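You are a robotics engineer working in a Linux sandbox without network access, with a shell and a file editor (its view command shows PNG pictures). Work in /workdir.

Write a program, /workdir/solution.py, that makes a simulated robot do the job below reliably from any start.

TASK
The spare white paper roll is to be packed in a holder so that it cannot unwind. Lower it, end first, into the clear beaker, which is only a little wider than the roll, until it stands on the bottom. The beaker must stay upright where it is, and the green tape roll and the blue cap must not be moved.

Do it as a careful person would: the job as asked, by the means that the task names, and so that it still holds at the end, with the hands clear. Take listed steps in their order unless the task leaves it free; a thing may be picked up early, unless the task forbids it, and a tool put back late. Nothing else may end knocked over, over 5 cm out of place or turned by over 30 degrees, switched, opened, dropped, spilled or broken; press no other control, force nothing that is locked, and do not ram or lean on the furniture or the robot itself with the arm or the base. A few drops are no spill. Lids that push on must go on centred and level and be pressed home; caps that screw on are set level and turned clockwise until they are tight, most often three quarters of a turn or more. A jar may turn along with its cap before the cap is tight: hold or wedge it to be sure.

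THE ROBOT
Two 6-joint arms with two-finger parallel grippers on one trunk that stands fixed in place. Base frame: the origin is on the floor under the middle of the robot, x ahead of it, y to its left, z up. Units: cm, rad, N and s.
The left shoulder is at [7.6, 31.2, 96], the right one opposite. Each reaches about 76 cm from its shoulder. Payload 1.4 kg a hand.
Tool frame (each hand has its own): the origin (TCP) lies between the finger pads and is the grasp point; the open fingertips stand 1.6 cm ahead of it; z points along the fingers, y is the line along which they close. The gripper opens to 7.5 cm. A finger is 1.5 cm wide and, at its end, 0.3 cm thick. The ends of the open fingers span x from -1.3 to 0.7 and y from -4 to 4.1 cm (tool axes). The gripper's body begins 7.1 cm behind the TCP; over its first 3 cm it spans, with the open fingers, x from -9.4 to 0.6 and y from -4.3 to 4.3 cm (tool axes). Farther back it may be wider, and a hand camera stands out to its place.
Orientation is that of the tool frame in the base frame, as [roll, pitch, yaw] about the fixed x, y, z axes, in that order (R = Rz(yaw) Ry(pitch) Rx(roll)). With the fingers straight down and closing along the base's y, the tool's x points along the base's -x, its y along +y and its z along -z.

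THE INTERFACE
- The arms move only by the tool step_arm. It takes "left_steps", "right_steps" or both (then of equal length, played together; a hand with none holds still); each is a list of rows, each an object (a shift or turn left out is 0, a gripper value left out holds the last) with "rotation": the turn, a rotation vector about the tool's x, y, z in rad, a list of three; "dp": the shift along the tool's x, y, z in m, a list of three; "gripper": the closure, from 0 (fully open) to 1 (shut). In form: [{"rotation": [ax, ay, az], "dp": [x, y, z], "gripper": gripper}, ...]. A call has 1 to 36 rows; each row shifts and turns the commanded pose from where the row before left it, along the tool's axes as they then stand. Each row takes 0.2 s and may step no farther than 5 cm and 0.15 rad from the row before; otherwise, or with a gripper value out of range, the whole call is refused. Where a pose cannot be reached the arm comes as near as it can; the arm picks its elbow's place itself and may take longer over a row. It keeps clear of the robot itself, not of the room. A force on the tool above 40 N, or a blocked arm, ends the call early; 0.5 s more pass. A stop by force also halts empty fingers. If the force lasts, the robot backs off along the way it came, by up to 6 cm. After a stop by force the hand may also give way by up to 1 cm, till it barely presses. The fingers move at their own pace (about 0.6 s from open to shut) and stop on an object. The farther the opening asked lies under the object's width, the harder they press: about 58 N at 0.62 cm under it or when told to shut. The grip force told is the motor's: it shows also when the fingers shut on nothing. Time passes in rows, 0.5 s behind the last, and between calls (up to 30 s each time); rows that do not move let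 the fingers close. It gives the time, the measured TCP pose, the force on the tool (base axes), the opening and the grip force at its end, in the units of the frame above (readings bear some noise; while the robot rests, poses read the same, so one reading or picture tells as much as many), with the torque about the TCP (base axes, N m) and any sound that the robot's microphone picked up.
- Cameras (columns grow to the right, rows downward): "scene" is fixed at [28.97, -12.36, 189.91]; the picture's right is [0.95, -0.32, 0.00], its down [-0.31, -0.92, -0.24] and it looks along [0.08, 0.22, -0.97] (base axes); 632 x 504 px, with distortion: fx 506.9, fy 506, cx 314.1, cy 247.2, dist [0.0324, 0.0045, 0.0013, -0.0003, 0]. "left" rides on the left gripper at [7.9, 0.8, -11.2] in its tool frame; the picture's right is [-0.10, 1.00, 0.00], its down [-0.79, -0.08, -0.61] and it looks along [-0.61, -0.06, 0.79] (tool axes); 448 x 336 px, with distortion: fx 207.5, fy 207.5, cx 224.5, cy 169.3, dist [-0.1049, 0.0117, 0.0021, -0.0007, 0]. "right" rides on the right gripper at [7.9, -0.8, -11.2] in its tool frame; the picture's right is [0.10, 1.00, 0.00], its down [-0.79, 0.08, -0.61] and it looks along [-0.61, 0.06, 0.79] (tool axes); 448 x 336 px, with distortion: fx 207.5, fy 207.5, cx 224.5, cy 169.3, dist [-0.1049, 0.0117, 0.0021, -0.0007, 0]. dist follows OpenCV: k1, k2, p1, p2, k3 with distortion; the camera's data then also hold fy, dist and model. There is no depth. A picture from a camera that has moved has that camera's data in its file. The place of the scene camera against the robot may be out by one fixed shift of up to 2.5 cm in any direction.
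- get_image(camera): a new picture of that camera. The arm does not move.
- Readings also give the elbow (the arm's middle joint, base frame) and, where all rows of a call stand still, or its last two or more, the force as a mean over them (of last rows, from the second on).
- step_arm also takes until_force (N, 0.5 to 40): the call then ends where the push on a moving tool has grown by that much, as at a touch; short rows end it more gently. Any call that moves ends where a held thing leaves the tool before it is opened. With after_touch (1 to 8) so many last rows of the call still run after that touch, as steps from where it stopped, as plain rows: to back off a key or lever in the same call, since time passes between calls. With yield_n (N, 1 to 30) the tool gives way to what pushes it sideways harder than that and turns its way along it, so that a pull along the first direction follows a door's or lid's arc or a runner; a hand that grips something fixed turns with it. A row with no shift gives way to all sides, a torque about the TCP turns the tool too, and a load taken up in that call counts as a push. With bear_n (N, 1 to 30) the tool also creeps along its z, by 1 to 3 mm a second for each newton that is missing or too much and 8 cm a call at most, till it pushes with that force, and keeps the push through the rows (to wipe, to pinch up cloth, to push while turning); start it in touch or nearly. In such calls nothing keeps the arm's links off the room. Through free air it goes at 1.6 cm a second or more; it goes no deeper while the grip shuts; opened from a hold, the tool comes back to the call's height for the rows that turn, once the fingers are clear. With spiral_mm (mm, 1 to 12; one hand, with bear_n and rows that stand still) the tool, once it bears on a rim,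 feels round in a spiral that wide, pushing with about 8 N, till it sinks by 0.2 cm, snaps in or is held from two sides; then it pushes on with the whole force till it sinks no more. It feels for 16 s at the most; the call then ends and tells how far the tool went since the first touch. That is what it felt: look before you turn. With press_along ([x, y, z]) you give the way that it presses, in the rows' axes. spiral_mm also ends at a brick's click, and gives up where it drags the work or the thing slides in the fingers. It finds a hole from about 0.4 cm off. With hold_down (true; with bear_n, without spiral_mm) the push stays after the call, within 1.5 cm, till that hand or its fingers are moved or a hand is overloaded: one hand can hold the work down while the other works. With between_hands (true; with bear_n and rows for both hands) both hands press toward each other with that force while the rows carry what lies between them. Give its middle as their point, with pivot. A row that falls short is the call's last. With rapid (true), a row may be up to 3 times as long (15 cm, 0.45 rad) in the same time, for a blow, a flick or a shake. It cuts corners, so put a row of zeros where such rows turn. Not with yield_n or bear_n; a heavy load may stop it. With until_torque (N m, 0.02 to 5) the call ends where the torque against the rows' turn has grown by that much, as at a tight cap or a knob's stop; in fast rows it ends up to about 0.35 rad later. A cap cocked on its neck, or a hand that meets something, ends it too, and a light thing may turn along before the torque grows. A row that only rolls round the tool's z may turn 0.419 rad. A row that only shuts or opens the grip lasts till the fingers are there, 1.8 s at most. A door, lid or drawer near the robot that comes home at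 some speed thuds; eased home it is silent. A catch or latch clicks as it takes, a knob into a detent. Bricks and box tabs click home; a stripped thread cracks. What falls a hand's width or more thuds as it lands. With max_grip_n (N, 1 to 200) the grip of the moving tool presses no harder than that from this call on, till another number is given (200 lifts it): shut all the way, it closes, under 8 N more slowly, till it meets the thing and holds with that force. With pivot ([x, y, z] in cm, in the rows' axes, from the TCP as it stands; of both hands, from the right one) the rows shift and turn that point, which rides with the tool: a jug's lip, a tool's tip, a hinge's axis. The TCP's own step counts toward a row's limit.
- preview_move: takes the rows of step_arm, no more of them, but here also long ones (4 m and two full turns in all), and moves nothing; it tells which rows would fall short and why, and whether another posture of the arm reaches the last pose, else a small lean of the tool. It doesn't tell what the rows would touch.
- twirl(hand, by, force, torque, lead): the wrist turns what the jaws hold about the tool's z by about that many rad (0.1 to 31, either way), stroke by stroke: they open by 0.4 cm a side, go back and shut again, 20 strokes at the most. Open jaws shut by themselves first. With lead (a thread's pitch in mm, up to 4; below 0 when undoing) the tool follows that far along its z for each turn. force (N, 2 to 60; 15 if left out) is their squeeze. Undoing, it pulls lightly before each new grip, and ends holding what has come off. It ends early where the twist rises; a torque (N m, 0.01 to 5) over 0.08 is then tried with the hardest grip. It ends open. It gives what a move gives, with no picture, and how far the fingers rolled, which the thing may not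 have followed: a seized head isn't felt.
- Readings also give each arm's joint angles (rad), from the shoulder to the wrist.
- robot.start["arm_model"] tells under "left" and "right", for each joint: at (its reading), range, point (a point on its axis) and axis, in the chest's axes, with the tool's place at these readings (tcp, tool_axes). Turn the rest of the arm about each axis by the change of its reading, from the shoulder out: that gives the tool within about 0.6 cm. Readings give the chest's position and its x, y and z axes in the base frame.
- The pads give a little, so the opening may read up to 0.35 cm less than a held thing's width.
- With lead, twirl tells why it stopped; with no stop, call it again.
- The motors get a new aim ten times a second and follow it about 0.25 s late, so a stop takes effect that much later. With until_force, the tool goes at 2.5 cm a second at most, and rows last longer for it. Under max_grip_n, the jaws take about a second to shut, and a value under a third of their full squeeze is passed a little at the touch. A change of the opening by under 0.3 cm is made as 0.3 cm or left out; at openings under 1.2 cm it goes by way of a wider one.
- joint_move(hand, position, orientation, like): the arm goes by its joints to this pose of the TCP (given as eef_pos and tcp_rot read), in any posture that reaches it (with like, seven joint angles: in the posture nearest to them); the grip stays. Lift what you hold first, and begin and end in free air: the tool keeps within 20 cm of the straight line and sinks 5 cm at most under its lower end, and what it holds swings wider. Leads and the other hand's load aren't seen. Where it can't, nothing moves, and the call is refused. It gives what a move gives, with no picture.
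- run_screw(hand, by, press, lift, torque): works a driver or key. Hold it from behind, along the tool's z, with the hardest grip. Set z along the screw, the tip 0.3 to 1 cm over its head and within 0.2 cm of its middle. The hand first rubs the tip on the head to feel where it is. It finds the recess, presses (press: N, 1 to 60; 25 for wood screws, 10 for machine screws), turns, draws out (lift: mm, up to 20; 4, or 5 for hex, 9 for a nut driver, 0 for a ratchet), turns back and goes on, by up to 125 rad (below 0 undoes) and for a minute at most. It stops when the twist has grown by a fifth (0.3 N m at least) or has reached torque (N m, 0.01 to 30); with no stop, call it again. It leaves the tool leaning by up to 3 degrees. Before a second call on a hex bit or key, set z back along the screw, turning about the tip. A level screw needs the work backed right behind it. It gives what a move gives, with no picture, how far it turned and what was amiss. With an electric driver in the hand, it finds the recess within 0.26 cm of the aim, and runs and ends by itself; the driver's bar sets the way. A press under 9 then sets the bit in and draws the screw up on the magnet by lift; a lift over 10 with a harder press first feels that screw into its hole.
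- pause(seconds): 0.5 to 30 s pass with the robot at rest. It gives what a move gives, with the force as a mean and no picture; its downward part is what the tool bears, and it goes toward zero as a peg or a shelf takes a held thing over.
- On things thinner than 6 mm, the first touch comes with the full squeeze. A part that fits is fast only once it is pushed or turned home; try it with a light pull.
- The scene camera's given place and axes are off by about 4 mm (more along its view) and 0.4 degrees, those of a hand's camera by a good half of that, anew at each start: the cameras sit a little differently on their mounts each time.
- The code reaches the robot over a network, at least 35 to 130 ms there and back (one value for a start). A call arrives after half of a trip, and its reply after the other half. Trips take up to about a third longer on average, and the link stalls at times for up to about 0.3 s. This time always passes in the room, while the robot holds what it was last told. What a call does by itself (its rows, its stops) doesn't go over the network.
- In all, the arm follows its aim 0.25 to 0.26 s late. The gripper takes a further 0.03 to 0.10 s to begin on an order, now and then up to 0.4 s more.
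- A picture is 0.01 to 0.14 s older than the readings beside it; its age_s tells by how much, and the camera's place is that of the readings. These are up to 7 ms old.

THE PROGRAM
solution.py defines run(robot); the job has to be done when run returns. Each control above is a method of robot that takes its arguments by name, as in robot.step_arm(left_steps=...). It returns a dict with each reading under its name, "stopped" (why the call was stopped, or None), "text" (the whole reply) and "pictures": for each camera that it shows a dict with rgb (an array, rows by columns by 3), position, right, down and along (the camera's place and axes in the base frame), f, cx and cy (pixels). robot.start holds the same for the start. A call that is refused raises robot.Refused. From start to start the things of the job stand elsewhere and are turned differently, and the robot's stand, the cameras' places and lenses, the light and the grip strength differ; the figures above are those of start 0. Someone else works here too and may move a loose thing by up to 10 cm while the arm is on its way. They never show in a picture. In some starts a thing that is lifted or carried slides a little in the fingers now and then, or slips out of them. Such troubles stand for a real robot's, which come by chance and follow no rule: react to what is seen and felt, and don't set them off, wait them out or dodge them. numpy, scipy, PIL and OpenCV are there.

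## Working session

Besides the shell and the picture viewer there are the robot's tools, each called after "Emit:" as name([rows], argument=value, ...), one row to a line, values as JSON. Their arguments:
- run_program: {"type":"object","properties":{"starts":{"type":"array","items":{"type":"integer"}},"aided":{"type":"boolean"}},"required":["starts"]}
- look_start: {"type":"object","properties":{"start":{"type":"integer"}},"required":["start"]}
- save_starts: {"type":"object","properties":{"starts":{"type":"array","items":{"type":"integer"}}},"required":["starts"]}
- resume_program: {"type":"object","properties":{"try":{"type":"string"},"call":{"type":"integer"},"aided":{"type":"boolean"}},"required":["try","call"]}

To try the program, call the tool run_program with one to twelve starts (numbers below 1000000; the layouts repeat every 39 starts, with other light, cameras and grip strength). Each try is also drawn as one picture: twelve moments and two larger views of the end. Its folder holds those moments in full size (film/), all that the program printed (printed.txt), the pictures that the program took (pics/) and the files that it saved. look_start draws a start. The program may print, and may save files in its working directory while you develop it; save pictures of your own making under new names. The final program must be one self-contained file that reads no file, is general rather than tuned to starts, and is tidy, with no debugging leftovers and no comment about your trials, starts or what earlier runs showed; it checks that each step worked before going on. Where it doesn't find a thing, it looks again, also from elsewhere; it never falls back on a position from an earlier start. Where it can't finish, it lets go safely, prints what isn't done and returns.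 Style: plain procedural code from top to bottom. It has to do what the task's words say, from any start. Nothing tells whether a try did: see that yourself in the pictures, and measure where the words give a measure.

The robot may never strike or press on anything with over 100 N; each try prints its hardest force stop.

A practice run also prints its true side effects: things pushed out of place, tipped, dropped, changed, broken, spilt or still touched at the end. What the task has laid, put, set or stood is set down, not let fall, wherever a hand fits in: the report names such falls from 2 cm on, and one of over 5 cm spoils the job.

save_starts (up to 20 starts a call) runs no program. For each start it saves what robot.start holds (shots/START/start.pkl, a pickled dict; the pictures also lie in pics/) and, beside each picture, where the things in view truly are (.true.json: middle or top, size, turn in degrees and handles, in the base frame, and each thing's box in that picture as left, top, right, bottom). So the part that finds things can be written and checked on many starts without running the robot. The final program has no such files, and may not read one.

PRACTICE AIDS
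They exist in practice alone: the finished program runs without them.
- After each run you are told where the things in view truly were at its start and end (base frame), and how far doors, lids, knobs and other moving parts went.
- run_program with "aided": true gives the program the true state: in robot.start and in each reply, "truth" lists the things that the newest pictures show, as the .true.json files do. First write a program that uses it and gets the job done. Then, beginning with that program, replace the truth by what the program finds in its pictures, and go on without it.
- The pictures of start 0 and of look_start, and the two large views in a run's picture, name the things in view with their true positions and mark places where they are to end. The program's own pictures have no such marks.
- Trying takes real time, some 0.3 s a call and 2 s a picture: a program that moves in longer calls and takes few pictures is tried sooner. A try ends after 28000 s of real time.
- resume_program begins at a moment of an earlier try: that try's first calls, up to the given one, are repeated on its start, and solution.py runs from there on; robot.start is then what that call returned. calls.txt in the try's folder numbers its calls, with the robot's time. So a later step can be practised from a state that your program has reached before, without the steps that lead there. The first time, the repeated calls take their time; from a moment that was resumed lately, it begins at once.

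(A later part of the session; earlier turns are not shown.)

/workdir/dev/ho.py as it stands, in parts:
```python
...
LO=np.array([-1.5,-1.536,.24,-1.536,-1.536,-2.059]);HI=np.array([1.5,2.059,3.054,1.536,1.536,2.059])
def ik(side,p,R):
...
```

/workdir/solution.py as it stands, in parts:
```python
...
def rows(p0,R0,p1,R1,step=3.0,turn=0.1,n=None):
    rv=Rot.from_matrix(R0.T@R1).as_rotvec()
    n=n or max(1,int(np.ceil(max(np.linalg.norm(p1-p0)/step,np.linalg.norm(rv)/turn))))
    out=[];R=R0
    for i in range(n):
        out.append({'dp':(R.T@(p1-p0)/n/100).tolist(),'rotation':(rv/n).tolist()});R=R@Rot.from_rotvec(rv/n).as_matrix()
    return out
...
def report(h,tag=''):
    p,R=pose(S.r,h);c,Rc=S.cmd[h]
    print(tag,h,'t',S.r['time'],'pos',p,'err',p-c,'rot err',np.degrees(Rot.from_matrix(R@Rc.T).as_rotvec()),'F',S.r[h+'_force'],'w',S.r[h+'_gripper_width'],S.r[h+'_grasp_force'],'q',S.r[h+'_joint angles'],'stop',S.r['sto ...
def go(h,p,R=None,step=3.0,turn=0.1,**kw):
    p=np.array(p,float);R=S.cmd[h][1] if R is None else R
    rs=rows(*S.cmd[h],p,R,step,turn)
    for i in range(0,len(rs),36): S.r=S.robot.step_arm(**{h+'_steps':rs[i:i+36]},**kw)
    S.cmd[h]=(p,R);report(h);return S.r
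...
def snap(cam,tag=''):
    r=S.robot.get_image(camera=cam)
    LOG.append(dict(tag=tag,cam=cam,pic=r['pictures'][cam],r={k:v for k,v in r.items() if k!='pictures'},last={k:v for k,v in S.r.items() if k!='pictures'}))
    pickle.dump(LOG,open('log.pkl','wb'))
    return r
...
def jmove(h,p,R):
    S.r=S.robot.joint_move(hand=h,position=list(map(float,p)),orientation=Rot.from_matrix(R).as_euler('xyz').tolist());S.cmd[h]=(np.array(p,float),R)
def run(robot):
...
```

```bash
cd /workdir; cat > dev/k4.py <<'E'
import sys;sys.path.insert(0,'dev')
from ho import *
from scipy.optimize import differential_evolution
UP=np.array([0,0,1.]);TIP=np.array([.55,0,1.6])
def grip(c,ax,f,a,d):
    a=np.radians(a);x=-np.cos(a)*ax-np.sin(a)*f;z=np.cos(a)*f-np.sin(a)*ax;R=np.column_stack([x,np.cross(z,x),z])
    return c+(2.85-d)*ax+.5*f-R@TIP,R
LO[2]=.42
def dec(v):
    H=v[:3];T=Rot.from_euler('ZYX',v[3:6],degrees=True).as_matrix();ax=T[:,0];f=T[:,1];g=Rot.from_rotvec(ax*np.radians(v[6])).apply(f)
    return H,ax,f,g
def cost(v,show=False):
    H,ax,f,g=dec(v);m=9
    for b in (30,50):
        p,R=grip(H,-ax,f,b,2)
        for d in(0,-4*ax-3*f):
            q=ik(1,p+d,R);m=min(m,(q-LO).min(),(HI-q).min())
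            if show:print('g',q)
    for a in (0,35):
        p,R=grip(H,ax,g,a,1)
        for d in(0,4*ax-6*g):
            q=ik(-1,p+d,R);m=min(m,(q-LO).min(),(HI-q).min())
            if show:print('r',q)
    return -m
for phi in (180,150,120,90,-150,-120,-90):
    r=differential_evolution(cost,[(36,52),(-12,12),(114,122),(-180,0),(-70,70),(-180,180),(phi-.1,phi+.1)],maxiter=40,popsize=12,seed=1,polish=False)
    print(phi,round(-r.fun,2),r.x,*dec(r.x)[1:])
    if phi in(120,-120):cost(r.x,True)
E
time python3 dev/k4.py
```

```text
180 0.17 [ 36.01   5.13 121.64 -27.64   0.64 167.79 179.98] [ 0.89 -0.46 -0.01] [-0.45 -0.87  0.21] [ 0.45  0.87 -0.21]
150 0.18 [  37.11   -3.24  114.33  -39.5   -24.72 -169.15  150.05] [ 0.7  -0.58  0.42] [-0.56 -0.81 -0.17] [ 0.71  0.64 -0.3 ]
120 -0.06 [ 44.91  11.27 119.54 -88.02 -28.5  -77.63 120.04] [ 0.03 -0.88  0.48] [ 0.23 -0.46 -0.86] [0.73 0.35 0.59]
g [-0.01  0.27  1.18  1.28 -0.99 -1.84]
g [ 0.13  0.34  1.04  1.57 -1.03 -1.59]
g [ 0.01  0.18  1.59  0.66 -1.32 -2.1 ]
g [ 0.15  0.32  1.32  1.36 -1.38 -1.52]
r [ 0.84  0.38  1.97 -1.45 -0.31  0.7 ]
r [ 0.82  0.18  2.31 -1.59 -0.3   0.71]
r [ 0.64  0.16  1.78 -0.59  0.3   0.79]
r [ 0.57 -0.08  2.1  -0.67  0.36  0.81]
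90 0.21 [ 49.52  11.53 114.17 -92.57 -23.47 -69.1   89.94] [-0.04 -0.92  0.4 ] [ 0.34 -0.39 -0.86] [0.94 0.1  0.33]
-150 0.25 [  36.3     9.73  118.23  -42.15   28.91  102.87 -150.08] [ 0.65 -0.59 -0.48] [ 0.2  -0.48  0.85] [ 0.19  0.74 -0.64]
-120 0.27 [  37.92    0.85  114.42  -58.74   30.52   63.05 -120.05] [ 0.45 -0.74 -0.51] [ 0.62 -0.15  0.77] [ 0.24  0.65 -0.72]
g [-0.76 -0.23  2.58 -1.21  0.16 -0.37]
g [-0.76 -0.48  2.74 -1.12  0.17 -0.37]
g [-0.65 -0.39  2.34 -0.48 -0.07 -0.41]
g [-0.63 -0.62  2.46 -0.37 -0.1  -0.41]
r [0.44 0.14 1.36 1.04 0.5  1.78]
r [0.24 0.13 1.26 1.26 0.61 1.58]
r [0.3  0.25 1.61 0.63 1.18 1.74]
r [0.12 0.33 1.36 1.26 1.26 1.26]
-90 0.35 [ 51.19  -7.02 121.49 -66.23  18.4   52.   -89.96] [ 0.38 -0.87 -0.32] [0.66 0.02 0.75] [ 0.64  0.5  -0.58]
real	0m54.753s
user	0m53.126s
sys	0m0.181s
```

```bash
cd /workdir; python3 - <<'E'
import re
s=open('dev/k4.py').read()
s=s.replace("for b in (30,50)","for b in (35,55)").replace("for d in(0,-4*ax-3*f)","for d in(0,)").replace("4*ax-6*g","4*ax-5*g")
s=s.replace("return -m","return -min(m,.25)+.002*abs(H[2]-114)")
s=s[:s.index("for phi in")]+'''
for xlo in (44,50):
  for phi in (180,-150,-135,150):
    r=differential_evolution(cost,[(xlo,58),(-12,12),(112,122),(-90,0),(-50,60),(60,300),(phi-.1,phi+.1)],maxiter=50,popsize=12,seed=1,polish=False)
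    print(xlo,phi,round(-r.fun,2),r.x,*dec(r.x)[1:])
    if xlo==50 and phi in(180,-150):cost(r.x,True)
'''
open('dev/k4.py','w').write(s)
E
python3 dev/k4.py
```

```text
44 180 0.21 [ 44.37  -1.75 119.87 -42.11  -2.71 169.34 179.95] [ 0.74 -0.67  0.05] [-0.67 -0.72  0.18] [ 0.67  0.72 -0.19]
44 -150 0.25 [  52.63  -11.35  114.    -75.57   29.85   97.18 -149.99] [ 0.22 -0.84 -0.5 ] [ 0.   -0.51  0.86] [ 0.49  0.53 -0.69]
44 -135 0.25 [  48.27   -8.62  114.    -70.08   30.28   81.2  -135.01] [ 0.29 -0.81 -0.5 ] [ 0.31 -0.42  0.85] [ 0.42  0.58 -0.7 ]
44 150 0.25 [ 44.09  -2.06 112.52 -41.29 -20.56 190.79 149.97] [ 0.7  -0.62  0.35] [-0.6  -0.78 -0.18] [ 0.71  0.63 -0.31]
50 180 0.24 [ 53.58 -10.31 116.98 -71.53  30.   130.27 179.98] [ 0.27 -0.82 -0.5 ] [-0.49 -0.57  0.66] [ 0.49  0.57 -0.66]
g [-0.41  1.03  0.75 -1.26 -1.27 -0.42]
g [-0.45  0.68  0.88  0.1  -1.18  0.67]
r [0.1  0.46 0.89 1.11 0.54 1.74]
r [-0.05  0.45  0.82  1.26  0.63  1.6 ]
r [-0.01  0.57  1.09  0.72  1.21  1.74]
r [-0.14  0.68  0.81  1.24  1.29  1.38]
50 -150 0.25 [  55.98  -11.48  114.02  -79.63   27.83   94.78 -150.03] [ 0.16 -0.87 -0.47] [ 0.   -0.47  0.88] [ 0.49  0.48 -0.73]
g [-0.44  0.91  1.15 -1.27 -0.86 -0.56]
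g [-0.45  0.73  1.07 -0.45 -0.98 -0.11]
r [0.1  0.53 0.83 1.15 0.44 1.79]
r [-0.04  0.5   0.79  1.28  0.52  1.66]
r [-0.03  0.6   1.11  0.71  1.12  1.78]
r [-0.16  0.64  0.93  1.1   1.19  1.51]
50 -135 0.25 [  57.67  -10.81  113.99  -70.65   25.46   93.63 -135.09] [ 0.3  -0.85 -0.43] [ 0.08 -0.43  0.9 ] [ 0.61  0.52 -0.6 ]
50 150 -0.18 [ 54.48   3.28 114.   -39.05   2.08 175.   149.95] [ 0.78 -0.63 -0.04] [-0.63 -0.78  0.09] [ 0.5   0.65 -0.57]
```

```bash
cd /workdir; cat > dev/core.py <<'E'
"""Lower the paper roll, end first, into the beaker.

Lengths are in cm, the hand's pitch (below level) in degrees, joint angles in rad.
"""
import cv2
import numpy as np
from scipy.spatial.transform import Rotation

UP = np.array([0.0, 0.0, 1.0])

# The things of the job.
BENCH_Z = 90.0
ROLL_R, ROLL_H = 2.75, 5.7
RIM_R, WALL_R, RIM_Z, FLOOR_Z = 3.42, 3.45, BENCH_Z + 9.5, BENCH_Z + 0.4

# The arm: link lengths, joint limits and the angle by which friction holds each joint back.
UPPER_ARM, FOREARM, WRIST, ELBOW_STRAIGHT = 26.4, 25.22, 7.4, 0.2402
WRIST_TO_TCP = np.array([4.4, 0.0, 16.63])
LOWEST = np.array([-2.0, -1.53, 0.3, -1.53, -1.53, -2.05])
HIGHEST = np.array([2.0, 2.05, 3.05, 1.53, 1.53, 2.05])
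FRICTION = np.array([3, 9, 6, 5, 4, 4]) / 1000

# The hand, in the tool frame: the fingertips' corner, an open finger's outline, and balls round its parts.
TIP = np.array([0.55, 0.0, 1.6])
FINGER_EDGES = [[(0.55, 4.13, 1.4), (0.83, 4.34, -1.2), (1.02, 4.85, -3.0), (1.18, 5.33, -4.6)],
                [(-0.94, 3.75, 1.2), (-3.2, 3.75, -2.0)]]
HAND_BALLS = np.array([(0, y * s, z, r) for s in (-1, 1) for y, z, r in
                       ((3.9, 1, 0.8), (4.2, -2, 1.3), (4.8, -5.5, 1.6), (2, -8, 1.5))]
                      + [(8.3, 0, -12, 2.2), (5, 0, -14, 2), (-4.4, 0, -19, 4)])

GRIP_DEPTH = 1.05
BLURS = (2.2, 1.2, 0.6)


def unit(v):
    return v / np.linalg.norm(v, axis=-1, keepdims=True)


def turn(axis, degrees):
    return Rotation.from_rotvec(axis * np.radians(degrees)).as_matrix()


def basis(axis, forward):
    """Columns: forward (made square to the axis), left and the axis."""
    left = unit(np.cross(axis, forward))
    return np.column_stack([np.cross(left, axis), left, axis])


# ---------------------------------------------------------------- pictures

def make_view(picture):
    rgb = picture["rgb"].astype(np.float32)
    return {"images": {blur: cv2.GaussianBlur(rgb, (0, 0), blur) for blur in BLURS},
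            "clear": np.ones(rgb.shape[:2], np.float32),
            "position": np.array(picture["position"], float),
            "axes": np.array([picture["right"], picture["down"], picture["along"]], float),
            "focal": np.array([picture["f"], picture.get("fy", picture["f"])]),
            "centre": np.array([picture["cx"], picture["cy"]]),
            "dist": [float(k) for k in picture.get("dist", np.zeros(5))]}


def project(view, points):
    p = ((points - view["position"]) @ view["axes"].T).astype(np.float32)
    depth = np.maximum(p[..., 2], 0.1)
    x, y = np.clip(p[..., 0] / depth, -3, 3), np.clip(p[..., 1] / depth, -3, 3)
    k1, k2, p1, p2, k3 = view["dist"]
    r2 = x * x + y * y
    k = 1 + r2 * (k1 + r2 * (k2 + r2 * k3))
    u = x * k + 2 * p1 * x * y + p2 * (r2 + 2 * x * x)
    v = y * k + p1 * (r2 + 2 * y * y) + 2 * p2 * x * y
    return (np.stack([u, v], -1) * view["focal"] + view["centre"]).astype(np.float32)


def colours(view, blur, pixels):
    return cv2.remap(view["images"][blur], pixels, None, cv2.INTER_LINEAR, borderMode=cv2.BORDER_REPLICATE)


def across(view, blur, lines, reach):
    """The colours on and to either side of each piece of the lines, and whether that piece is in sight."""
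    pixels = project(view, lines)
    middle, along = (pixels[:, 1:] + pixels[:, :-1]) / 2, pixels[:, 1:] - pixels[:, :-1]
    normal = along[..., ::-1] * np.float32([reach, -reach]) / (np.linalg.norm(along, axis=-1, keepdims=True) + 1e-6)
    seen = cv2.remap(view["clear"], middle, None, cv2.INTER_LINEAR)
    return [colours(view, blur, spot) for spot in (middle - normal, middle, middle + normal)], seen


def strength(contrast):
    return np.log1p(np.maximum(contrast, 0) / 8)


def difference(a, b):
    return np.sqrt(((a - b) ** 2).mean(-1))


def edge(view, blur, lines):
    """How well each line runs along an edge of the picture."""
    (a, _, b), seen = across(view, blur, lines, blur + 0.3)
    return (strength(difference(a, b)) * seen).mean(1)


def facing_camera(view, centres, axes):
    """Directions toward and across the line of sight, square to each axis, and the camera's rise and distance."""
    to_camera = view["position"] - centres
    rise = (to_camera * axes).sum(-1, keepdims=True)
    flat = to_camera - rise * axes + 1e-6
    return unit(flat), np.cross(axes, unit(flat)), rise, np.linalg.norm(flat, axis=-1, keepdims=True)


def ring(centres, near, side, radius, angles):
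    angles = angles[..., None]
    return centres[:, None] + radius * (np.cos(angles) * near[:, None] + np.sin(angles) * side[:, None])


def roll_score(view, blur, centres, axes):
    """How much the picture looks like the roll at each of these poses."""
    near, side, rise, away = facing_camera(view, centres, axes)
    axes = np.where(rise < 0, -axes, axes)
    top, foot = centres + axes * ROLL_H / 2, centres - axes * ROLL_H / 2
    half, t = np.arccos(np.minimum(ROLL_R / away, 0.999)), np.linspace(-1, 1, 17)
    top_near, foot_near = (ring(end, near, side, ROLL_R, half * t) for end in (top, foot))
    top_far = ring(top, near, side, ROLL_R, np.pi + (np.pi - half) * t)
    s = np.linspace(0, 1, 17)[:, None]
    sides = [top_near[:, k, None] * s + foot_near[:, k, None] * (1 - s) for k in (0, -1)]
    facing = np.sin(np.arctan2(np.abs(rise) - ROLL_H / 2, away))[:, 0]
    face, wall = np.clip(facing / 0.1, 0, 1), np.clip((1 - facing ** 2) / 0.3, 0.1, 1)
    outline = (edge(view, blur, top_near) + face * edge(view, blur, top_far) + edge(view, blur, foot_near)
               + wall * sum(edge(view, blur, line) for line in sides)) / (2 + face + 2 * wall)

    # Its wall is plain and pale.
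    s = np.linspace(0.15, 0.85, 7)[:, None, None]
    grid = top_near[:, None, 3:-3:2] * s + foot_near[:, None, 3:-3:2] * (1 - s)
    c = colours(view, blur, project(view, grid.reshape(len(centres), -1, 3))).reshape(grid.shape)
    rough = strength(difference(2 * c[:, 1:-1], c[:, 2:] + c[:, :-2]) - 6).mean((1, 2))
    tint = (1 - c.min(-1) / (c.max(-1) + 10)).mean((1, 2))

    # Its end is white round a dark core.
    angles = np.linspace(0, 2 * np.pi, 10, endpoint=False)[None]
    paper = colours(view, blur, project(view, ring(top, near, side, 1.8, angles))).min((1, 2))
    core = colours(view, blur, project(view, top[:, None])).mean((1, 2))
    hole = np.clip(1 - core / (paper + 10), 0, 0.6) * np.clip(facing / 0.4, 0, 1)
    return outline + 1.5 * hole - wall * (0.6 * rough + 2 * np.maximum(tint - 0.35, 0))


def beaker_score(view, blur, centres, axes):
    """How much the picture looks like the beaker with its rim, a dark line, at each of these poses."""
    near, side, rise, away = facing_camera(view, centres, axes)
    rim = ring(centres, near, side, RIM_R, np.linspace(-np.pi, np.pi, 49)[None])
    (a, on, b), seen = across(view, blur, rim, 1.2 + 1.3 * blur)
    dark = np.minimum(a.mean(-1), b.mean(-1)) - on.mean(-1)
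    line = strength(dark) + 0.5 * strength(np.minimum(difference(a, on), difference(b, on)))
    ends = ring(centres, near, side, WALL_R, np.arccos(np.minimum(WALL_R / away, 0.999)) * [-1, 1])
    down = np.linspace(0.8, 8.5, 17)[:, None] * axes[:, None]
    wall = np.clip((0.7 - np.sin(np.arctan2(rise, away))[:, 0] ** 2) / 0.4, 0, 1)
    return ((line * seen + 0.5 * (1 - seen)).mean(1)
            + 0.25 * wall * sum(edge(view, blur, ends[:, k, None] - down) for k in (0, 1)))


def best_fit(score, spread, tries):
    """The numbers within about +-spread that score best, found on ever sharper pictures, and their score."""
    rng = np.random.default_rng(0)
    spread = np.array(spread, float)

    def rated(blur, x):
        return score(blur, x) - 0.05 * ((x / spread) ** 2).sum(1) - (np.abs(x) > 1.3 * spread).any(1)

    x = rng.uniform(-1, 1, (tries, len(spread))) * spread
    for blur, size, rounds in zip(BLURS, (200, 120, 60), (12, 18, 25)):
        s = np.concatenate([rated(blur, part) for part in np.array_split(x, len(x) // 2000 + 1)])
        keep = np.argsort(-s)[:size]
        x, s = x[keep], s[keep]
        for _ in range(rounds):
            lead = np.argsort(-s)[rng.integers(size // 3, size=size)]
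            a, b = rng.integers(size, size=(2, size))
            trial = (x + rng.uniform(0, 0.8, (size, 1)) * (x[lead] - x) + rng.uniform(0.1, 0.7, (size, 1)) * (x[a] - x[b])
                     + rng.normal(0, 0.004 * blur, x.shape) * spread)
            t = rated(blur, trial)
            x[t > s], s[t > s] = trial[t > s], t[t > s]
    return x[s.argmax()], s.max()


def fit_pose(score, view, centre, axis, shift, lean, tries=5000):
    """The centre, axis and score of the best fit near the given pose."""
    leans = basis(axis, view["axes"][0] + 0.01).T[:2]

    def poses(x):
        return centre + x[:, :3], unit(axis + x[:, 3:] @ leans)

    x, best = best_fit(lambda blur, x: score(view, blur, *poses(x)), [*np.broadcast_to(shift, 3), lean, lean], tries)
    centres, axes = poses(x[None])
    return centres[0], axes[0], best


def scan_bench(score, view, z, step):
    """The centre, axis and score of the best upright fit anywhere on the bench."""
    x, y = np.meshgrid(np.arange(35, 95, step), np.arange(-40, 56, step))
    spots = np.column_stack([x.ravel(), y.ravel(), np.full(x.size, z)])
    s = np.concatenate([score(view, BLURS[1], part, np.tile(UP, (len(part), 1)))
                        for part in np.array_split(spots, len(spots) // 2000 + 1)])
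    fits = []
    for _ in range(4):
        spot = spots[s.argmax()]
        s[np.linalg.norm(spots - spot, axis=1) < 4] = -np.inf
        fits.append(fit_pose(score, view, spot, UP, [0.8, 0.8, 0.01], 0.001, 400))
    return max(fits, key=lambda fit: fit[2])


def hide_roll(view, centre, axis):
    """Take what the roll covers out of sight."""
    forward, left, _ = basis(axis, view["axes"][0]).T
    ends = centre + np.outer([-0.5, 0.5], axis * ROLL_H)
    points = ring(ends, forward[None], left[None], ROLL_R, np.linspace(0, 2 * np.pi, 40)[None])
    cv2.fillConvexPoly(view["clear"], cv2.convexHull(project(view, points).reshape(-1, 2).round().astype(np.int32)), 0)
    view["clear"] = cv2.erode(view["clear"], np.ones((5, 5)))


# ---------------------------------------------------------------- the arm

def forward_kinematics(arm, q):
    fore, hand = q[1] + q[2] - ELBOW_STRAIGHT, q[1] + q[2] + q[3]
    out = 2 + UPPER_ARM * np.sin(q[1]) + FOREARM * np.sin(fore) + WRIST * np.sin(hand)
    up = UPPER_ARM * np.cos(q[1]) + FOREARM * np.cos(fore) + WRIST * np.cos(hand)
    axes = (Rotation.from_euler("ZY", [q[0], hand]) * Rotation.from_euler("XZ", [-q[4], q[5]])).as_matrix()
    return arm["root"] + [out * np.cos(q[0]), out * np.sin(q[0]), up] + axes @ WRIST_TO_TCP, axes


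def inverse_kinematics(arm, position, axes):
    """The joint angles for a pose of the tool; out of reach, the elbow comes out straight."""
    axes = axes @ arm["lean"].T
    wrist = position - axes @ WRIST_TO_TCP - arm["root"]
    swing = np.arctan2(wrist[1], wrist[0])
    local = Rotation.from_euler("z", -swing).as_matrix() @ axes
    hand = np.pi / 2 + np.arctan2(-local[2, 2], local[0, 2])
    under = np.array([np.cos(hand), 0, -np.sin(hand)])
    out, up = np.hypot(wrist[0], wrist[1]) - 2 - WRIST * np.sin(hand), wrist[2] - WRIST * np.cos(hand)
    bend = np.arccos(np.clip((out ** 2 + up ** 2 - UPPER_ARM ** 2 - FOREARM ** 2) / (2 * UPPER_ARM * FOREARM), -1, 1))
    shoulder = np.arctan2(out, up) - np.arctan2(FOREARM * np.sin(bend), UPPER_ARM + FOREARM * np.cos(bend))
    elbow = bend + ELBOW_STRAIGHT
    return np.array([swing, shoulder, elbow, hand - shoulder - elbow, np.arcsin(np.clip(local[1, 2], -1, 1)),
                     np.arctan2(-under @ local[:, 1], under @ local[:, 0])])


def reachable(arm, position, axes):
    q = inverse_kinematics(arm, position, axes)
    return bool(np.all(q > LOWEST + 0.08) and np.all(q < HIGHEST - 0.08))


def outward(arm, point):
    return unit((point - arm["root"]) * [1, 1, 0])


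def reading(arm, name):
    return np.array(arm["reply"][f"{arm['name']}_{name}"], float)


def joints(arm):
    r, side = reading(arm, "joint angles"), arm["side"]
    return np.array([-side * r[0], r[1], r[3], r[4], side * (r[5] - np.pi / 2), -side * r[6]])


def tool_pose(arm):
    """The tool's pose, with the lean that its readings miss."""
    return reading(arm, "eef_pos"), Rotation.from_euler("xyz", reading(arm, "tcp_rot")).as_matrix() @ arm["lean"]


def play(arm, rows):
    for first in range(0, len(rows), 36):
        arm["reply"] = arm["robot"].step_arm(**{arm["name"] + "_steps": rows[first:first + 36]})
        if arm["reply"]["stopped"]:
            arm["aim"], arm["way"] = joints(arm), np.zeros(6)
            raise RuntimeError(f"the {arm['name']} arm was stopped: {arm['reply']['stopped']}")


def move(arm, position, axes):
    """Go smoothly by the joints, aiming past the goal by the present sag and by each joint's friction."""
    goal, now = inverse_kinematics(arm, position, axes), joints(arm)
    moving = np.abs(goal - now) > 0.001
    way = np.where(moving, np.sign(goal - now), arm["way"])
    aim = arm["aim"] + moving * (goal - now) + (way - arm["way"]) * FRICTION
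    aim = np.clip(np.clip(aim, goal - 0.08, goal + 0.08), LOWEST, HIGHEST)
    change = aim - arm["aim"]
    size = np.abs(change) @ [30, 20, 15, 12, 12, 10]
    t = np.linspace(0, 1, 3 + int(np.sqrt(size) + 0.6 * size))
    path = [forward_kinematics(arm, arm["aim"] + change * share) for share in t * t * (3 - 2 * t)]
    rows = [{"dp": (a.T @ (q - p) / 100).tolist(), "rotation": Rotation.from_matrix(a.T @ b).as_rotvec().tolist()}
            for (p, a), (q, b) in zip(path, path[1:])]
    arm["aim"], arm["way"] = aim, way
    play(arm, rows)


def settle(arm, position, axes, within=0.12):
    for _ in range(6):
        move(arm, position, axes)
        if np.linalg.norm(tool_pose(arm)[0] - position) < within:
            return
    if np.linalg.norm(tool_pose(arm)[0] - position) > within + 0.4:
        raise RuntimeError(f"the {arm['name']} hand doesn't get to its place")


def set_opening(arm, width):
    play(arm, [{"gripper": float(np.clip(1 - width / 7.5, 0, 1))}, {}])


def hand_axes(axis, forward, pitch):
    """The tool's axes when it points forward, pitched down from the plane square to the axis."""
    return basis(axis, forward) @ turn(np.array([0.0, 1.0, 0.0]), 90 + pitch)


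def rest_pose(arm):
    return arm["root"] + [28, 10 * arm["side"], 18], hand_axes(UP, unit(np.array([28, 10 * arm["side"], 0])), 55)


def wake(robot, name, side):
    """Raise an arm clear of the bench and return what is known about it."""
    arm = {"robot": robot, "name": name, "side": side, "root": np.array([6.0, 30.0 * side, 96.0]),
           "reply": robot.start, "lean": np.eye(3), "way": np.zeros(6), "held": None}
    position, axes = tool_pose(arm)
    view = make_view(robot.start["pictures"][name])
    arm["camera"] = axes.T @ (view["position"] - position), view["axes"] @ axes
    rise = max(102 - position[2], 0)
    count = int(rise / 2.5) + 1
    play(arm, [{"dp": (axes.T @ UP * rise / count / 100).tolist(), "gripper": 0}] * count)
    position, axes = tool_pose(arm)
    arm["reply"] = robot.joint_move(hand=name, position=position.tolist(), orientation=reading(arm, "tcp_rot").tolist())
    arm["aim"] = inverse_kinematics(arm, position, axes)
    move(arm, position * [1, 1, 0] + [0, 0, 113], hand_axes(UP, outward(arm, position), 60))
    move(arm, *rest_pose(arm))
    return arm


# ---------------------------------------------------------------- looking

def scene_view(robot):
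    return make_view(robot.get_image(camera="scene")["pictures"]["scene"])


def hand_view(arm):
    view = make_view(arm["robot"].get_image(camera=arm["name"])["pictures"][arm["name"]])
    (position, axes), (place, camera_axes) = tool_pose(arm), arm["camera"]
    view["position"], view["axes"] = position + axes @ place, camera_axes @ axes.T
    return view


def calibrate_camera(arm):
    """Find where the camera sits on its mount from the outline of the open fingers."""
    views = [make_view(arm["robot"].start["pictures"][arm["name"]]), hand_view(arm)]
    for view in views:
        view["position"], view["axes"] = arm["camera"]
    lines = np.array([[np.interp(np.linspace(0, len(corners) - 1, 25), range(len(corners)), k) for k in np.transpose(corners)]
                      for corners in FINGER_EDGES]).transpose(0, 2, 1)
    lines = np.concatenate([lines, lines * [1, -1, 1]])
    shift, _ = best_fit(lambda blur, x: np.mean([edge(view, blur, line - x[:, None]) for view in views for line in lines], 0),
                        [0.7, 0.7, 0.7], 1000)
    arm["camera"] = arm["camera"][0] + shift, arm["camera"][1]


def viewing_pose(arm, target, pitch, below, aside, distance):
    """A pose whose camera has the target this far away, so many degrees below and aside of the picture's middle."""
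    place, camera_axes = arm["camera"]
    ray = unit(np.array([np.tan(np.radians(aside)), -np.tan(np.radians(below)), 1])) @ camera_axes
    position = target
    for _ in range(4):
        axes = hand_axes(UP, outward(arm, position), pitch)
        position = target - axes @ (place + distance * ray)
    return position, axes


def level_by(arm, centre, axis, trust):
    """Correct the hand's lean by a thing known to stand upright, and return that thing's corrected centre."""
    position, axes = tool_pose(arm)
    righting = Rotation.from_rotvec(trust * np.cross(axis, UP)).as_matrix()
    arm["lean"] = arm["lean"] @ axes.T @ righting @ axes
    return position + righting @ (centre - position)


def find_roll(arm, centre, axis, shift, lean, view=None):
    centre, axis, score = fit_pose(roll_score, view or hand_view(arm), centre, axis, shift, lean)
    if score < 0.6:
        raise RuntimeError("the roll isn't where it was expected")
    return centre, axis


def check_held(arm, shift):
    """Measure how the roll lies in the fingers; return the view, with the roll hidden."""
    if not 4.9 < reading(arm, "gripper_width") < 5.8:
        raise RuntimeError("the roll isn't in the fingers")
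    view, (position, axes) = hand_view(arm), tool_pose(arm)
    centre, axis = find_roll(arm, position + axes @ arm["held"][0], axes @ arm["held"][1], shift, 0.12, view)
    arm["held"] = axes.T @ (centre - position), axes.T @ axis
    hide_roll(view, centre, axis)
    return view


def grip_pitch(arm):
    axis = arm["held"][1]
    return np.degrees(np.arctan2(-axis[2], -axis[0]))


# ---------------------------------------------------------------- planning

def grip_pose(centre, axis, forward, pitch, depth):
    """The tool's pose with the fingertips this deep past the end of the roll that the axis points to."""
    axes = hand_axes(axis, forward, pitch)
    return centre + (ROLL_H / 2 - depth) * axis + 0.6 * basis(axis, forward)[:, 0] - axes @ TIP, axes


def planned_hold(pitch, depth):
    position, axes = grip_pose(np.zeros(3), UP, np.array([1.0, 0.0, 0.0]), pitch, depth)
    return -axes.T @ position, axes.T @ UP


def lowering_pose(arm, held, rim, height):
    """The tool's pose with the roll's foot this high over the rim, tilted as little as the reach allows; or None."""
    forward = outward(arm, rim)
    sunk = max(-height, 0) / 2
    for tilt in np.arange(0, 9 if height < 0 else 12, 0.5):
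        axis = turn(np.cross(UP, forward), -tilt) @ UP
        axes = basis(axis, forward) @ basis(held[1], UP).T
        position = rim + (height + sunk) * UP + (ROLL_H / 2 - sunk) * axis - axes @ held[0]
        if reachable(arm, position, axes):
            return position, axes
    return None


def can_lower(arm, held, rim, spare):
    return all(lowering_pose(arm, held, rim + spare * outward(arm, rim) + UP, height) for height in (0.8, -0.1))


def room_from_beaker(position, axes, rim):
    points = position + HAND_BALLS[:, :3] @ axes.T - rim
    beside, above = np.hypot(points[:, 0], points[:, 1]) - RIM_R - 0.4, points[:, 2]
    return (np.hypot(np.maximum(beside, 0), np.maximum(above, 0)) - HAND_BALLS[:, 3]).min()


def plan_pick(arm, roll, rim):
    """The direction, pitch and depth of the grip: one that serves the beaker too, else one for handing over."""
    direct = [(pitch, GRIP_DEPTH) for pitch in (40, 35, 31) if can_lower(arm, planned_hold(pitch, GRIP_DEPTH), rim, 2.5)]
    direct = direct or [(pitch, GRIP_DEPTH) for pitch in (31,) if can_lower(arm, planned_hold(pitch, GRIP_DEPTH), rim, 1.2)]
    for room in (2.5, 1.0):
        for pitch, depth in direct + [(pitch, 2.0) for pitch in (55, 50, 45, 40, 35)] + [(30, 1.2), (25, GRIP_DEPTH)]:
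            for heading in (0, -15, 15, -30, 30, -45, 45, -60, 60):
                forward = turn(UP, heading) @ outward(arm, roll)
                position, axes = grip_pose(roll, UP, forward, pitch, depth)
                if all(reachable(arm, position + shift, axes) and room_from_beaker(position + shift, axes, rim) > room
                       for shift in (forward, 3 * UP - 3 * forward, 2 * UP)):
                    return forward, pitch, depth
    raise RuntimeError("the roll can't be reached")


# ---------------------------------------------------------------- the steps

def close_in(arm, centre, axis, forward, pitch, depth, upright):
    """Bring the open fingers round the roll's end by sight and grip it; return where the roll was."""
    for back, off, shift in ((3, depth + 2.5, 2.0), (0, depth + 1, 1.0), (0, 0, 0.7), (0, 0, 0.7), (0, 0, 0.7)):
        position, axes = grip_pose(centre, axis, forward, pitch, depth)
        settle(arm, position + off * axis - back * forward, axes, 0.1 + 0.1 * off)
        centre, axis = find_roll(arm, centre, axis, shift, 0.04 + 0.05 * shift)
        if upright:
            centre, axis = level_by(arm, centre, axis, 0.4), UP
        if np.linalg.norm(grip_pose(centre, axis, forward, pitch, depth)[0] - tool_pose(arm)[0]) < 0.2:
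            break
    position, axes = tool_pose(arm)
    arm["held"] = axes.T @ (centre - position), axes.T @ axis
    set_opening(arm, 6)
    set_opening(arm, 0)
    check_held(arm, 0.5)
    return centre


def rise_clear(arm):
    """Lift the hand straight up, and back as far as the reach demands, until a held roll clears the beaker."""
    position, axes = tool_pose(arm)
    for z in (position[2] + 1.5, 103, 111):
        if z > position[2]:
            position = position + (z - position[2]) * UP
            for _ in range(15):
                if not reachable(arm, position, axes):
                    position = position - outward(arm, position)
            move(arm, position, axes)


def pick(arm, roll, rim):
    """Take the roll by its top; return the rim's place as corrected by the hand camera."""
    position, axes = viewing_pose(arm, roll, 50, 18, 0, 30)
    move(arm, position + 5 * UP, axes)
    move(arm, position, axes)
    seen = level_by(arm, *find_roll(arm, roll, UP, 4, 0.14), 0.9)
    forward, pitch, depth = plan_pick(arm, seen, rim + (seen - roll) * [1, 1, 0])
    position, axes = grip_pose(seen, UP, forward, pitch, depth)
    move(arm, position + 9 * UP - 6 * forward, axes)
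    seen = close_in(arm, seen, UP, forward, pitch, depth, True)
    rise_clear(arm)
    check_held(arm, 0.6)
    return rim + seen - roll


def hand_over(giver, taker, rim):
    """Pass the roll in the air; the other hand takes its free end, as flatly as the beaker's distance demands."""
    pitch = next((pitch for pitch in range(35, 0, -5) if can_lower(taker, planned_hold(pitch + 5, GRIP_DEPTH), rim, 2)), 0)
    mirror = np.array([1, giver["side"], 1])
    centre, axis, forward = (mirror * v for v in ([53, -10, 117], unit(np.array([0.27, -0.82, -0.5])), [0.49, 0.57, -0.66]))
    axes = basis(-axis, -forward) @ basis(giver["held"][1], UP).T
    move(giver, centre - axes @ giver["held"][0], axes)
    move(giver, centre - axes @ giver["held"][0], axes)
    check_held(giver, 0.6)
    position, axes = grip_pose(centre, axis, forward, pitch, GRIP_DEPTH)
    standoff = position + 6 * axis - 7 * forward, axes
    move(taker, *standoff)
    centre, axis = find_roll(taker, centre, axis, 4, 0.2)
    close_in(taker, centre, axis, forward, pitch, GRIP_DEPTH, False)
    set_opening(giver, 7.5)
    giver["held"] = None
    position, axes = tool_pose(taker)
    move(taker, position + 4 * axis - 2 * forward, axes)
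    move(taker, *standoff)
    move(taker, *viewing_pose(taker, taker["root"] + [55, 5 * giver["side"], 8], 30, 22, 0, 24))
    move(giver, *rest_pose(giver))
    check_held(taker, 0.6)


def find_rim(arm, rim):
    """Measure the rim with the hand camera: first from one side, then from just behind the held roll."""
    pitch = max(grip_pitch(arm), 26)
    for below, aside, nearest, shift, lean, trust in ((25, -26 * arm["side"], 25, 3.5, 0.12, 0.9), (34, 0, 16.5, 1.2, 0.04, 0.5)):
        poses = [viewing_pose(arm, rim, pitch, below, aside, distance) for distance in np.arange(nearest, 45, 0.5)]
        pose = next((pose for pose in poses if reachable(arm, *pose) and (pose[0] + pose[1] @ arm["held"][0])[2] > rim[2] + 5), None)
        if pose is None:
            raise RuntimeError("the beaker is out of reach")
        move(arm, pose[0] + UP - outward(arm, rim), pose[1])
        settle(arm, *pose, 0.4)
        rim, axis, score = fit_pose(beaker_score, check_held(arm, 0.6), rim, UP, shift, lean, 8000)
        if score < 1.1:
            raise RuntimeError("the beaker isn't where it was expected")
        rim = level_by(arm, rim, axis, trust)
    return rim


def lower_in(arm, rim):
    """Lower the roll until the fingers are level with the rim, and let it go."""
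    centre, axis = arm["held"]
    edge_of_finger = TIP + np.array([[0, 0, 0], [0.26, 0, -2.5]])
    deepest = -ROLL_H / 2 - ((edge_of_finger - centre) @ axis).min()
    for height in (2, 0.8, *np.linspace(-0.2, deepest, 6)):
        pose = lowering_pose(arm, arm["held"], rim, height)
        if pose is None and height < 1:
            raise RuntimeError("the beaker is out of reach")
        if pose:
            settle(arm, *pose, 0.12 if height in (0.8, deepest) else 0.25)
    set_opening(arm, 5.95)
    arm["held"] = None
    set_opening(arm, 4.5)
    rise_clear(arm)
    set_opening(arm, 7.5)
    move(arm, *rest_pose(arm))


def run(robot):
    view = make_view(robot.start["pictures"]["scene"])
    arms = [wake(robot, "left", 1), wake(robot, "right", -1)]
    for arm in arms:
        calibrate_camera(arm)
    view = scene_view(robot)
    roll = scan_bench(roll_score, view, BENCH_Z + ROLL_H / 2, 0.7)[0]
    rim = scan_bench(beaker_score, view, RIM_Z, 0.4)[0]
    arm, other = arms
    rim = pick(arm, roll, rim)
    if not can_lower(arm, arm["held"], rim, 0.5) or ROLL_H / 2 - (TIP - arm["held"][0]) @ arm["held"][1] > 1.5:
        hand_over(arm, other, rim)
        arm = other
    lower_in(arm, find_rim(arm, rim))
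E
cat > dev/wrap.py <<'E'


# ================= development wrapper =================
import pickle as _pk, traceback as _tb
np.set_printoptions(precision=2, suppress=True, linewidth=200)
_LOG = []; _S = {"truth": {}, "pic": None, "arms": {}}
class _Spy:
    def __init__(s, r): s._r = r; s.start = r.start; s.Refused = r.Refused
    def __getattr__(s, n):
        f = getattr(s._r, n)
        def g(**k):
            r = f(**k)
            if n == "get_image":
                _S["truth"] = {t["name"]: t for t in r.get("truth", [])}; _S["pic"] = r["pictures"][k["camera"]]; _S["cam"] = k["camera"]
            else:
                _S["t"] = r.get("time")
                if "reach" in r["text"]: print("   !! reach", [l for l in r["text"].split("\n") if "reach" in l])
                if r.get("stopped"): print("   !! stopped", r["stopped"])
                snd = [l for l in r["text"].split("\n") if "sound" in l.lower() or "thud" in l]
                if snd: print("   !! sound", snd)
            return r
        return g
def _true(kind):
    T = _S["truth"]
    if kind == "roll_score" and "paper roll" in T: return np.array(T["paper roll"]["centre"], float)
    if kind == "beaker_score" and "lab beaker" in T:
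        b = T["lab beaker"]; y = np.radians(b["yaw"]); return np.array(b["centre"]) + [.2 * np.cos(y), .2 * np.sin(y), 4.8]
def _wrap(name, after=None, before=None):
    f = globals()[name]
    def g(*a, **k):
        if before: before(*a, **k)
        r = f(*a, **k)
        if after: after(r, *a, **k)
        return r
    globals()[name] = g
def _fit(r, score, view, centre, axis, shift, lean, tries=0):
    if tries == 400: return
    t = _true(score.__name__)
    print(f"  fit#{len(_LOG)} {_S['cam']} {score.__name__[:4]} s={r[2]:.2f} at", r[0], "moved", r[0] - centre, "daxis", r[1] - axis, "err", None if t is None else r[0] - t)
    _LOG.append(dict(kind=score.__name__, cam=_S["cam"], pic=_S["pic"], pos=view["position"], axes=view["axes"], clear=view["clear"] > .5, prior=(centre, axis, shift, lean), fit=r, truth=_S["truth"]))
_wrap("fit_pose", _fit)
def _scan(r, score, view, *a):
    t = _true(score.__name__); print(f"  scan#{len(_LOG)}", score.__name__, r, "err", None if t is None else r[0] - t)
    _LOG.append(dict(kind=score.__name__, cam=_S["cam"], pic=_S["pic"], pos=view["position"], axes=view["axes"], clear=view["clear"] > .5, prior=None, fit=r, truth=_S["truth"]))
_wrap("scan_bench", _scan)
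_E = []
_wrap("move", lambda r, arm, p, a: _E.append(tool_pose(arm)[0] - p))
_wrap("settle", lambda r, arm, p, a, w=0: print("  settle", p, [round(float(np.linalg.norm(e)), 2) for e in _E], "first", _E[0], "last", _E[-1], "F", reading(arm, "force"), "q3 %.2f" % joints(arm)[2]), lambda *a: _E.clear())
_wrap("check_held", lambda r, arm, s: print("  held", arm["name"], arm["held"][0], "pitch %.1f depth %.2f w" % (grip_pitch(arm), ROLL_H / 2 - (TIP - arm["held"][0]) @ arm["held"][1]), reading(arm, "gripper_width"), "lean", np.degrees(Rotation.from_matrix(arm["lean"]).as_rotvec()), "t", _S["t"]))
_wrap("plan_pick", lambda r, *a: print("  plan", r))
_wrap("calibrate_camera", lambda r, arm: print("  camera", arm["camera"][0]))
def _opening(arm, w):
    if 5.6 < w < 5.99 and "truth" in arm["robot"].start:
        v = hand_view(arm); r, b = _true("roll_score"), _true("beaker_score")
        _LOG.append(dict(kind="none", cam=_S["cam"], pic=_S["pic"], pos=v["position"], axes=v["axes"], truth=_S["truth"]))
        if r is not None and b is not None: print("  RELEASE roll-rim", r - b, "tilts", _S["truth"]["paper roll"]["tilt"], _S["truth"]["lab beaker"]["tilt"], "fall %.1f" % (r[2] - 93.25))
_wrap("set_opening", lambda r, arm, w: print("  opening", w, reading(arm, "gripper_width")), _opening)
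for _n in ("pick", "hand_over", "find_rim", "lower_in", "close_in"):
    _wrap(_n, None, lambda *a, _n=_n: print("==", _n, _S.get("t")))
_run = run
def run(robot):
    try: _run(_Spy(robot))
    except Exception: _tb.print_exc(file=__import__("sys").stdout)
    _pk.dump(_LOG, open("log.pkl", "wb"))
E
cat > dev/build.sh <<'E'
#!/bin/sh
cd /workdir; cat dev/core.py dev/wrap.py > solution.py; python3 -c "import solution"
E
chmod +x dev/build.sh; dev/build.sh; python3 - <<'E'
import sys,pickle,json;sys.path.insert(0,'dev')
from core import *
np.set_printoptions(precision=2,suppress=True,linewidth=160)
def mk(name,side,s):
    arm={"name": name, "side": side, "root": np.array([6.0, 30.0 * side, 96.0]),"reply": s, "lean": np.eye(3)}
    return arm
for i in range(39):
    s=pickle.load(open(f'shots/{i}/start.pkl','rb'));L,R=mk('left',1,s),mk('right',-1,s)
    T={t['name']:np.array(t['centre']) for t in json.load(open(f'shots/{i}/pics/000_scene.true.json'))['things']}
    rim=T['lab beaker']+[0,0,4.8];pl=plan_pick(L,T['paper roll'],rim)
    p=next((pitch for pitch in range(35, 0, -5) if can_lower(R, planned_hold(pitch + 5, GRIP_DEPTH), rim, 2)), 0)
    print(i,pl,'right',p,can_lower(R, planned_hold(p, GRIP_DEPTH), rim, 0),[np.abs(forward_kinematics(a,joints(a))[0]-tool_pose(a)[0]).max().round(2) for a in(L,R)],tool_pose(L)[0],tool_pose(R)[0])
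E
```

```text
0 (array([ 1.  , -0.07,  0.  ]), 40, 1.05) right 35 True [np.float64(0.04), np.float64(0.03)] [ 23.64  46.24 103.48] [ 39.75 -30.3   88.27]
1 (array([ 0.97, -0.26,  0.  ]), 40, 2.0) right 25 True [np.float64(0.02), np.float64(0.03)] [30.58 30.04 88.49] [ 39.77 -30.15  88.43]
2 (array([ 0.98, -0.2 ,  0.  ]), 35, 1.05) right 25 True [np.float64(0.03), np.float64(0.06)] [30.82 30.24 88.51] [ 30.64 -29.78  88.47]
3 (array([ 0.95, -0.3 ,  0.  ]), 55, 2.0) right 15 True [np.float64(0.03), np.float64(0.02)] [ 23.71  46.32 103.49] [ 29.68 -24.66  88.48]
4 (array([1.  , 0.08, 0.  ]), 40, 1.05) right 25 True [np.float64(0.03), np.float64(0.02)] [ 23.66  46.31 103.49] [ 29.9  -24.43  88.44]
5 (array([ 0.93, -0.37,  0.  ]), 31, 1.05) right 35 True [np.float64(0.03), np.float64(0.02)] [30.88 30.14 88.81] [ 29.93 -24.59  88.4 ]
6 (array([ 0.99, -0.11,  0.  ]), 55, 2.0) right 25 True [np.float64(0.04), np.float64(0.03)] [ 23.71  46.26 103.46] [ 29.9  -24.39  88.41]
7 (array([ 0.98, -0.22,  0.  ]), 35, 1.05) right 35 True [np.float64(0.03), np.float64(0.05)] [30.59 30.05 88.51] [ 39.41 -29.75  88.47]
8 (array([1.  , 0.08, 0.  ]), 40, 1.05) right 35 True [np.float64(0.04), np.float64(0.07)] [ 23.67  46.31 103.45] [ 48.58 -19.76  87.77]
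9 (array([ 0.97, -0.25,  0.  ]), 35, 1.05) right 25 True [np.float64(0.03), np.float64(0.01)] [30.86 29.98 88.61] [ 30.09 -24.24  88.54]
10 (array([ 0.99, -0.11,  0.  ]), 40, 1.05) right 35 True [np.float64(0.05), np.float64(0.03)] [ 23.67  46.32 103.48] [ 30.12 -24.61  88.37]
11 (array([ 0.96, -0.29,  0.  ]), 45, 2.0) right 25 True [np.float64(0.01), np.float64(0.03)] [30.15 24.55 88.65] [ 30.42 -29.78  88.49]
12 (array([ 0.96, -0.27,  0.  ]), 55, 2.0) right 0 True [np.float64(0.03), np.float64(0.02)] [29.96 24.42 88.5 ] [ 30.72 -30.3   88.45]
13 (array([ 0.97, -0.25,  0.  ]), 45, 2.0) right 35 True [np.float64(0.03), np.float64(0.02)] [30.03 24.55 88.55] [ 30.85 -29.97  88.48]
14 (array([ 0.99, -0.17,  0.  ]), 55, 2.0) right 0 True [np.float64(0.02), np.float64(0.03)] [29.87 24.62 88.47] [ 30.65 -29.83  88.42]
15 (array([ 0.93, -0.38,  0.  ]), 31, 1.05) right 20 True [np.float64(0.03), np.float64(0.04)] [30.57 29.94 88.43] [ 39.76 -30.1   88.43]
16 (array([ 1.  , -0.02,  0.  ]), 55, 2.0) right 30 True [np.float64(0.02), np.float64(0.02)] [ 23.82  46.12 103.43] [ 30.17 -24.36  88.5 ]
17 (array([ 0.99, -0.16,  0.  ]), 40, 1.05) right 30 True [np.float64(0.03), np.float64(0.02)] [ 23.63  46.28 103.44] [ 48.38 -19.66  87.64]
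18 (array([ 0.94, -0.34,  0.  ]), 55, 2.0) right 10 True [np.float64(0.03), np.float64(0.03)] [30.2  30.04 89.44] [ 29.84 -24.61  88.4 ]
19 (array([ 1.  , -0.09,  0.  ]), 31, 1.05) right 15 True [np.float64(0.05), np.float64(0.03)] [ 23.61  46.23 103.38] [ 29.96 -24.39  88.43]
20 (array([ 0.93, -0.36,  0.  ]), 50, 2.0) right 0 True [np.float64(0.03), np.float64(0.05)] [29.93 24.59 88.42] [ 30.26 -29.82  88.43]
21 (array([ 0.99, -0.16,  0.  ]), 55, 2.0) right 30 True [np.float64(0.03), np.float64(0.02)] [30.3  24.82 88.95] [ 30.69 -30.19  88.44]
22 (array([ 0.98, -0.18,  0.  ]), 45, 2.0) right 0 True [np.float64(0.02), np.float64(0.01)] [30.64 30.   88.5 ] [ 30.89 -29.97  88.46]
23 (array([ 0.99, -0.16,  0.  ]), 40, 1.05) right 35 True [np.float64(0.05), np.float64(0.03)] [30.67 30.05 88.48] [ 39.78 -29.77  88.45]
24 (array([0.99, 0.11, 0.  ]), 40, 1.05) right 30 True [np.float64(0.03), np.float64(0.07)] [ 23.62  46.35 103.47] [ 30.01 -24.36  88.44]
25 (array([ 0.99, -0.16,  0.  ]), 35, 1.05) right 35 True [np.float64(0.03), np.float64(0.03)] [ 23.8   46.15 103.43] [ 29.63 -24.65  88.42]
26 (array([1.  , 0.01, 0.  ]), 40, 1.05) right 25 True [np.float64(0.03), np.float64(0.03)] [30.64 29.95 88.54] [ 39.75 -29.86  88.43]
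27 (array([ 0.94, -0.35,  0.  ]), 40, 1.05) right 30 True [np.float64(0.03), np.float64(0.02)] [ 23.69  46.33 103.47] [ 30.01 -24.47  88.48]
28 (array([1., 0., 0.]), 55, 2.0) right 0 True [np.float64(0.06), np.float64(0.03)] [30.63 30.28 88.5 ] [ 30.66 -30.24  88.45]
29 (array([ 0.96, -0.27,  0.  ]), 35, 1.05) right 35 True [np.float64(0.02), np.float64(0.04)] [30.65 30.09 88.51] [ 39.77 -29.75  88.47]
30 (array([ 0.99, -0.11,  0.  ]), 50, 2.0) right 10 True [np.float64(0.04), np.float64(0.04)] [ 23.72  46.37 103.41] [ 39.72 -30.31  88.37]
31 (array([ 0.91, -0.41,  0.  ]), 40, 1.05) right 35 True [np.float64(0.04), np.float64(0.04)] [ 23.69  46.26 103.49] [ 30.02 -24.31  88.47]
32 (array([ 0.87, -0.49,  0.  ]), 31, 1.05) right 35 True [np.float64(0.02), np.float64(0.01)] [ 23.7   46.24 103.43] [ 29.91 -24.6   88.44]
33 (array([ 0.99, -0.15,  0.  ]), 40, 1.05) right 30 True [np.float64(0.01), np.float64(0.04)] [30.73 29.82 88.46] [ 29.61 -24.69  88.41]
34 (array([ 0.96, -0.29,  0.  ]), 31, 1.05) right 35 True [np.float64(0.04), np.float64(0.03)] [ 23.74  46.22 103.44] [ 30.19 -24.54  88.4 ]
35 (array([ 0.99, -0.14,  0.  ]), 40, 1.05) right 10 True [np.float64(0.01), np.float64(0.02)] [ 23.66  46.35 103.44] [ 39.79 -30.29  88.41]
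36 (array([ 0.81, -0.58,  0.  ]), 40, 1.05) right 25 True [np.float64(0.03), np.float64(0.03)] [30.76 29.98 88.55] [ 30.68 -29.78  88.47]
37 (array([ 1.  , -0.02,  0.  ]), 55, 2.0) right 30 True [np.float64(0.01), np.float64(0.05)] [24.26 48.65 98.11] [ 30.38 -29.78  88.47]
38 (array([ 0.96, -0.27,  0.  ]), 35, 1.05) right 30 True [np.float64(0.04), np.float64(0.05)] [30.43 29.93 88.68] [ 30.68 -29.89  88.44]
```

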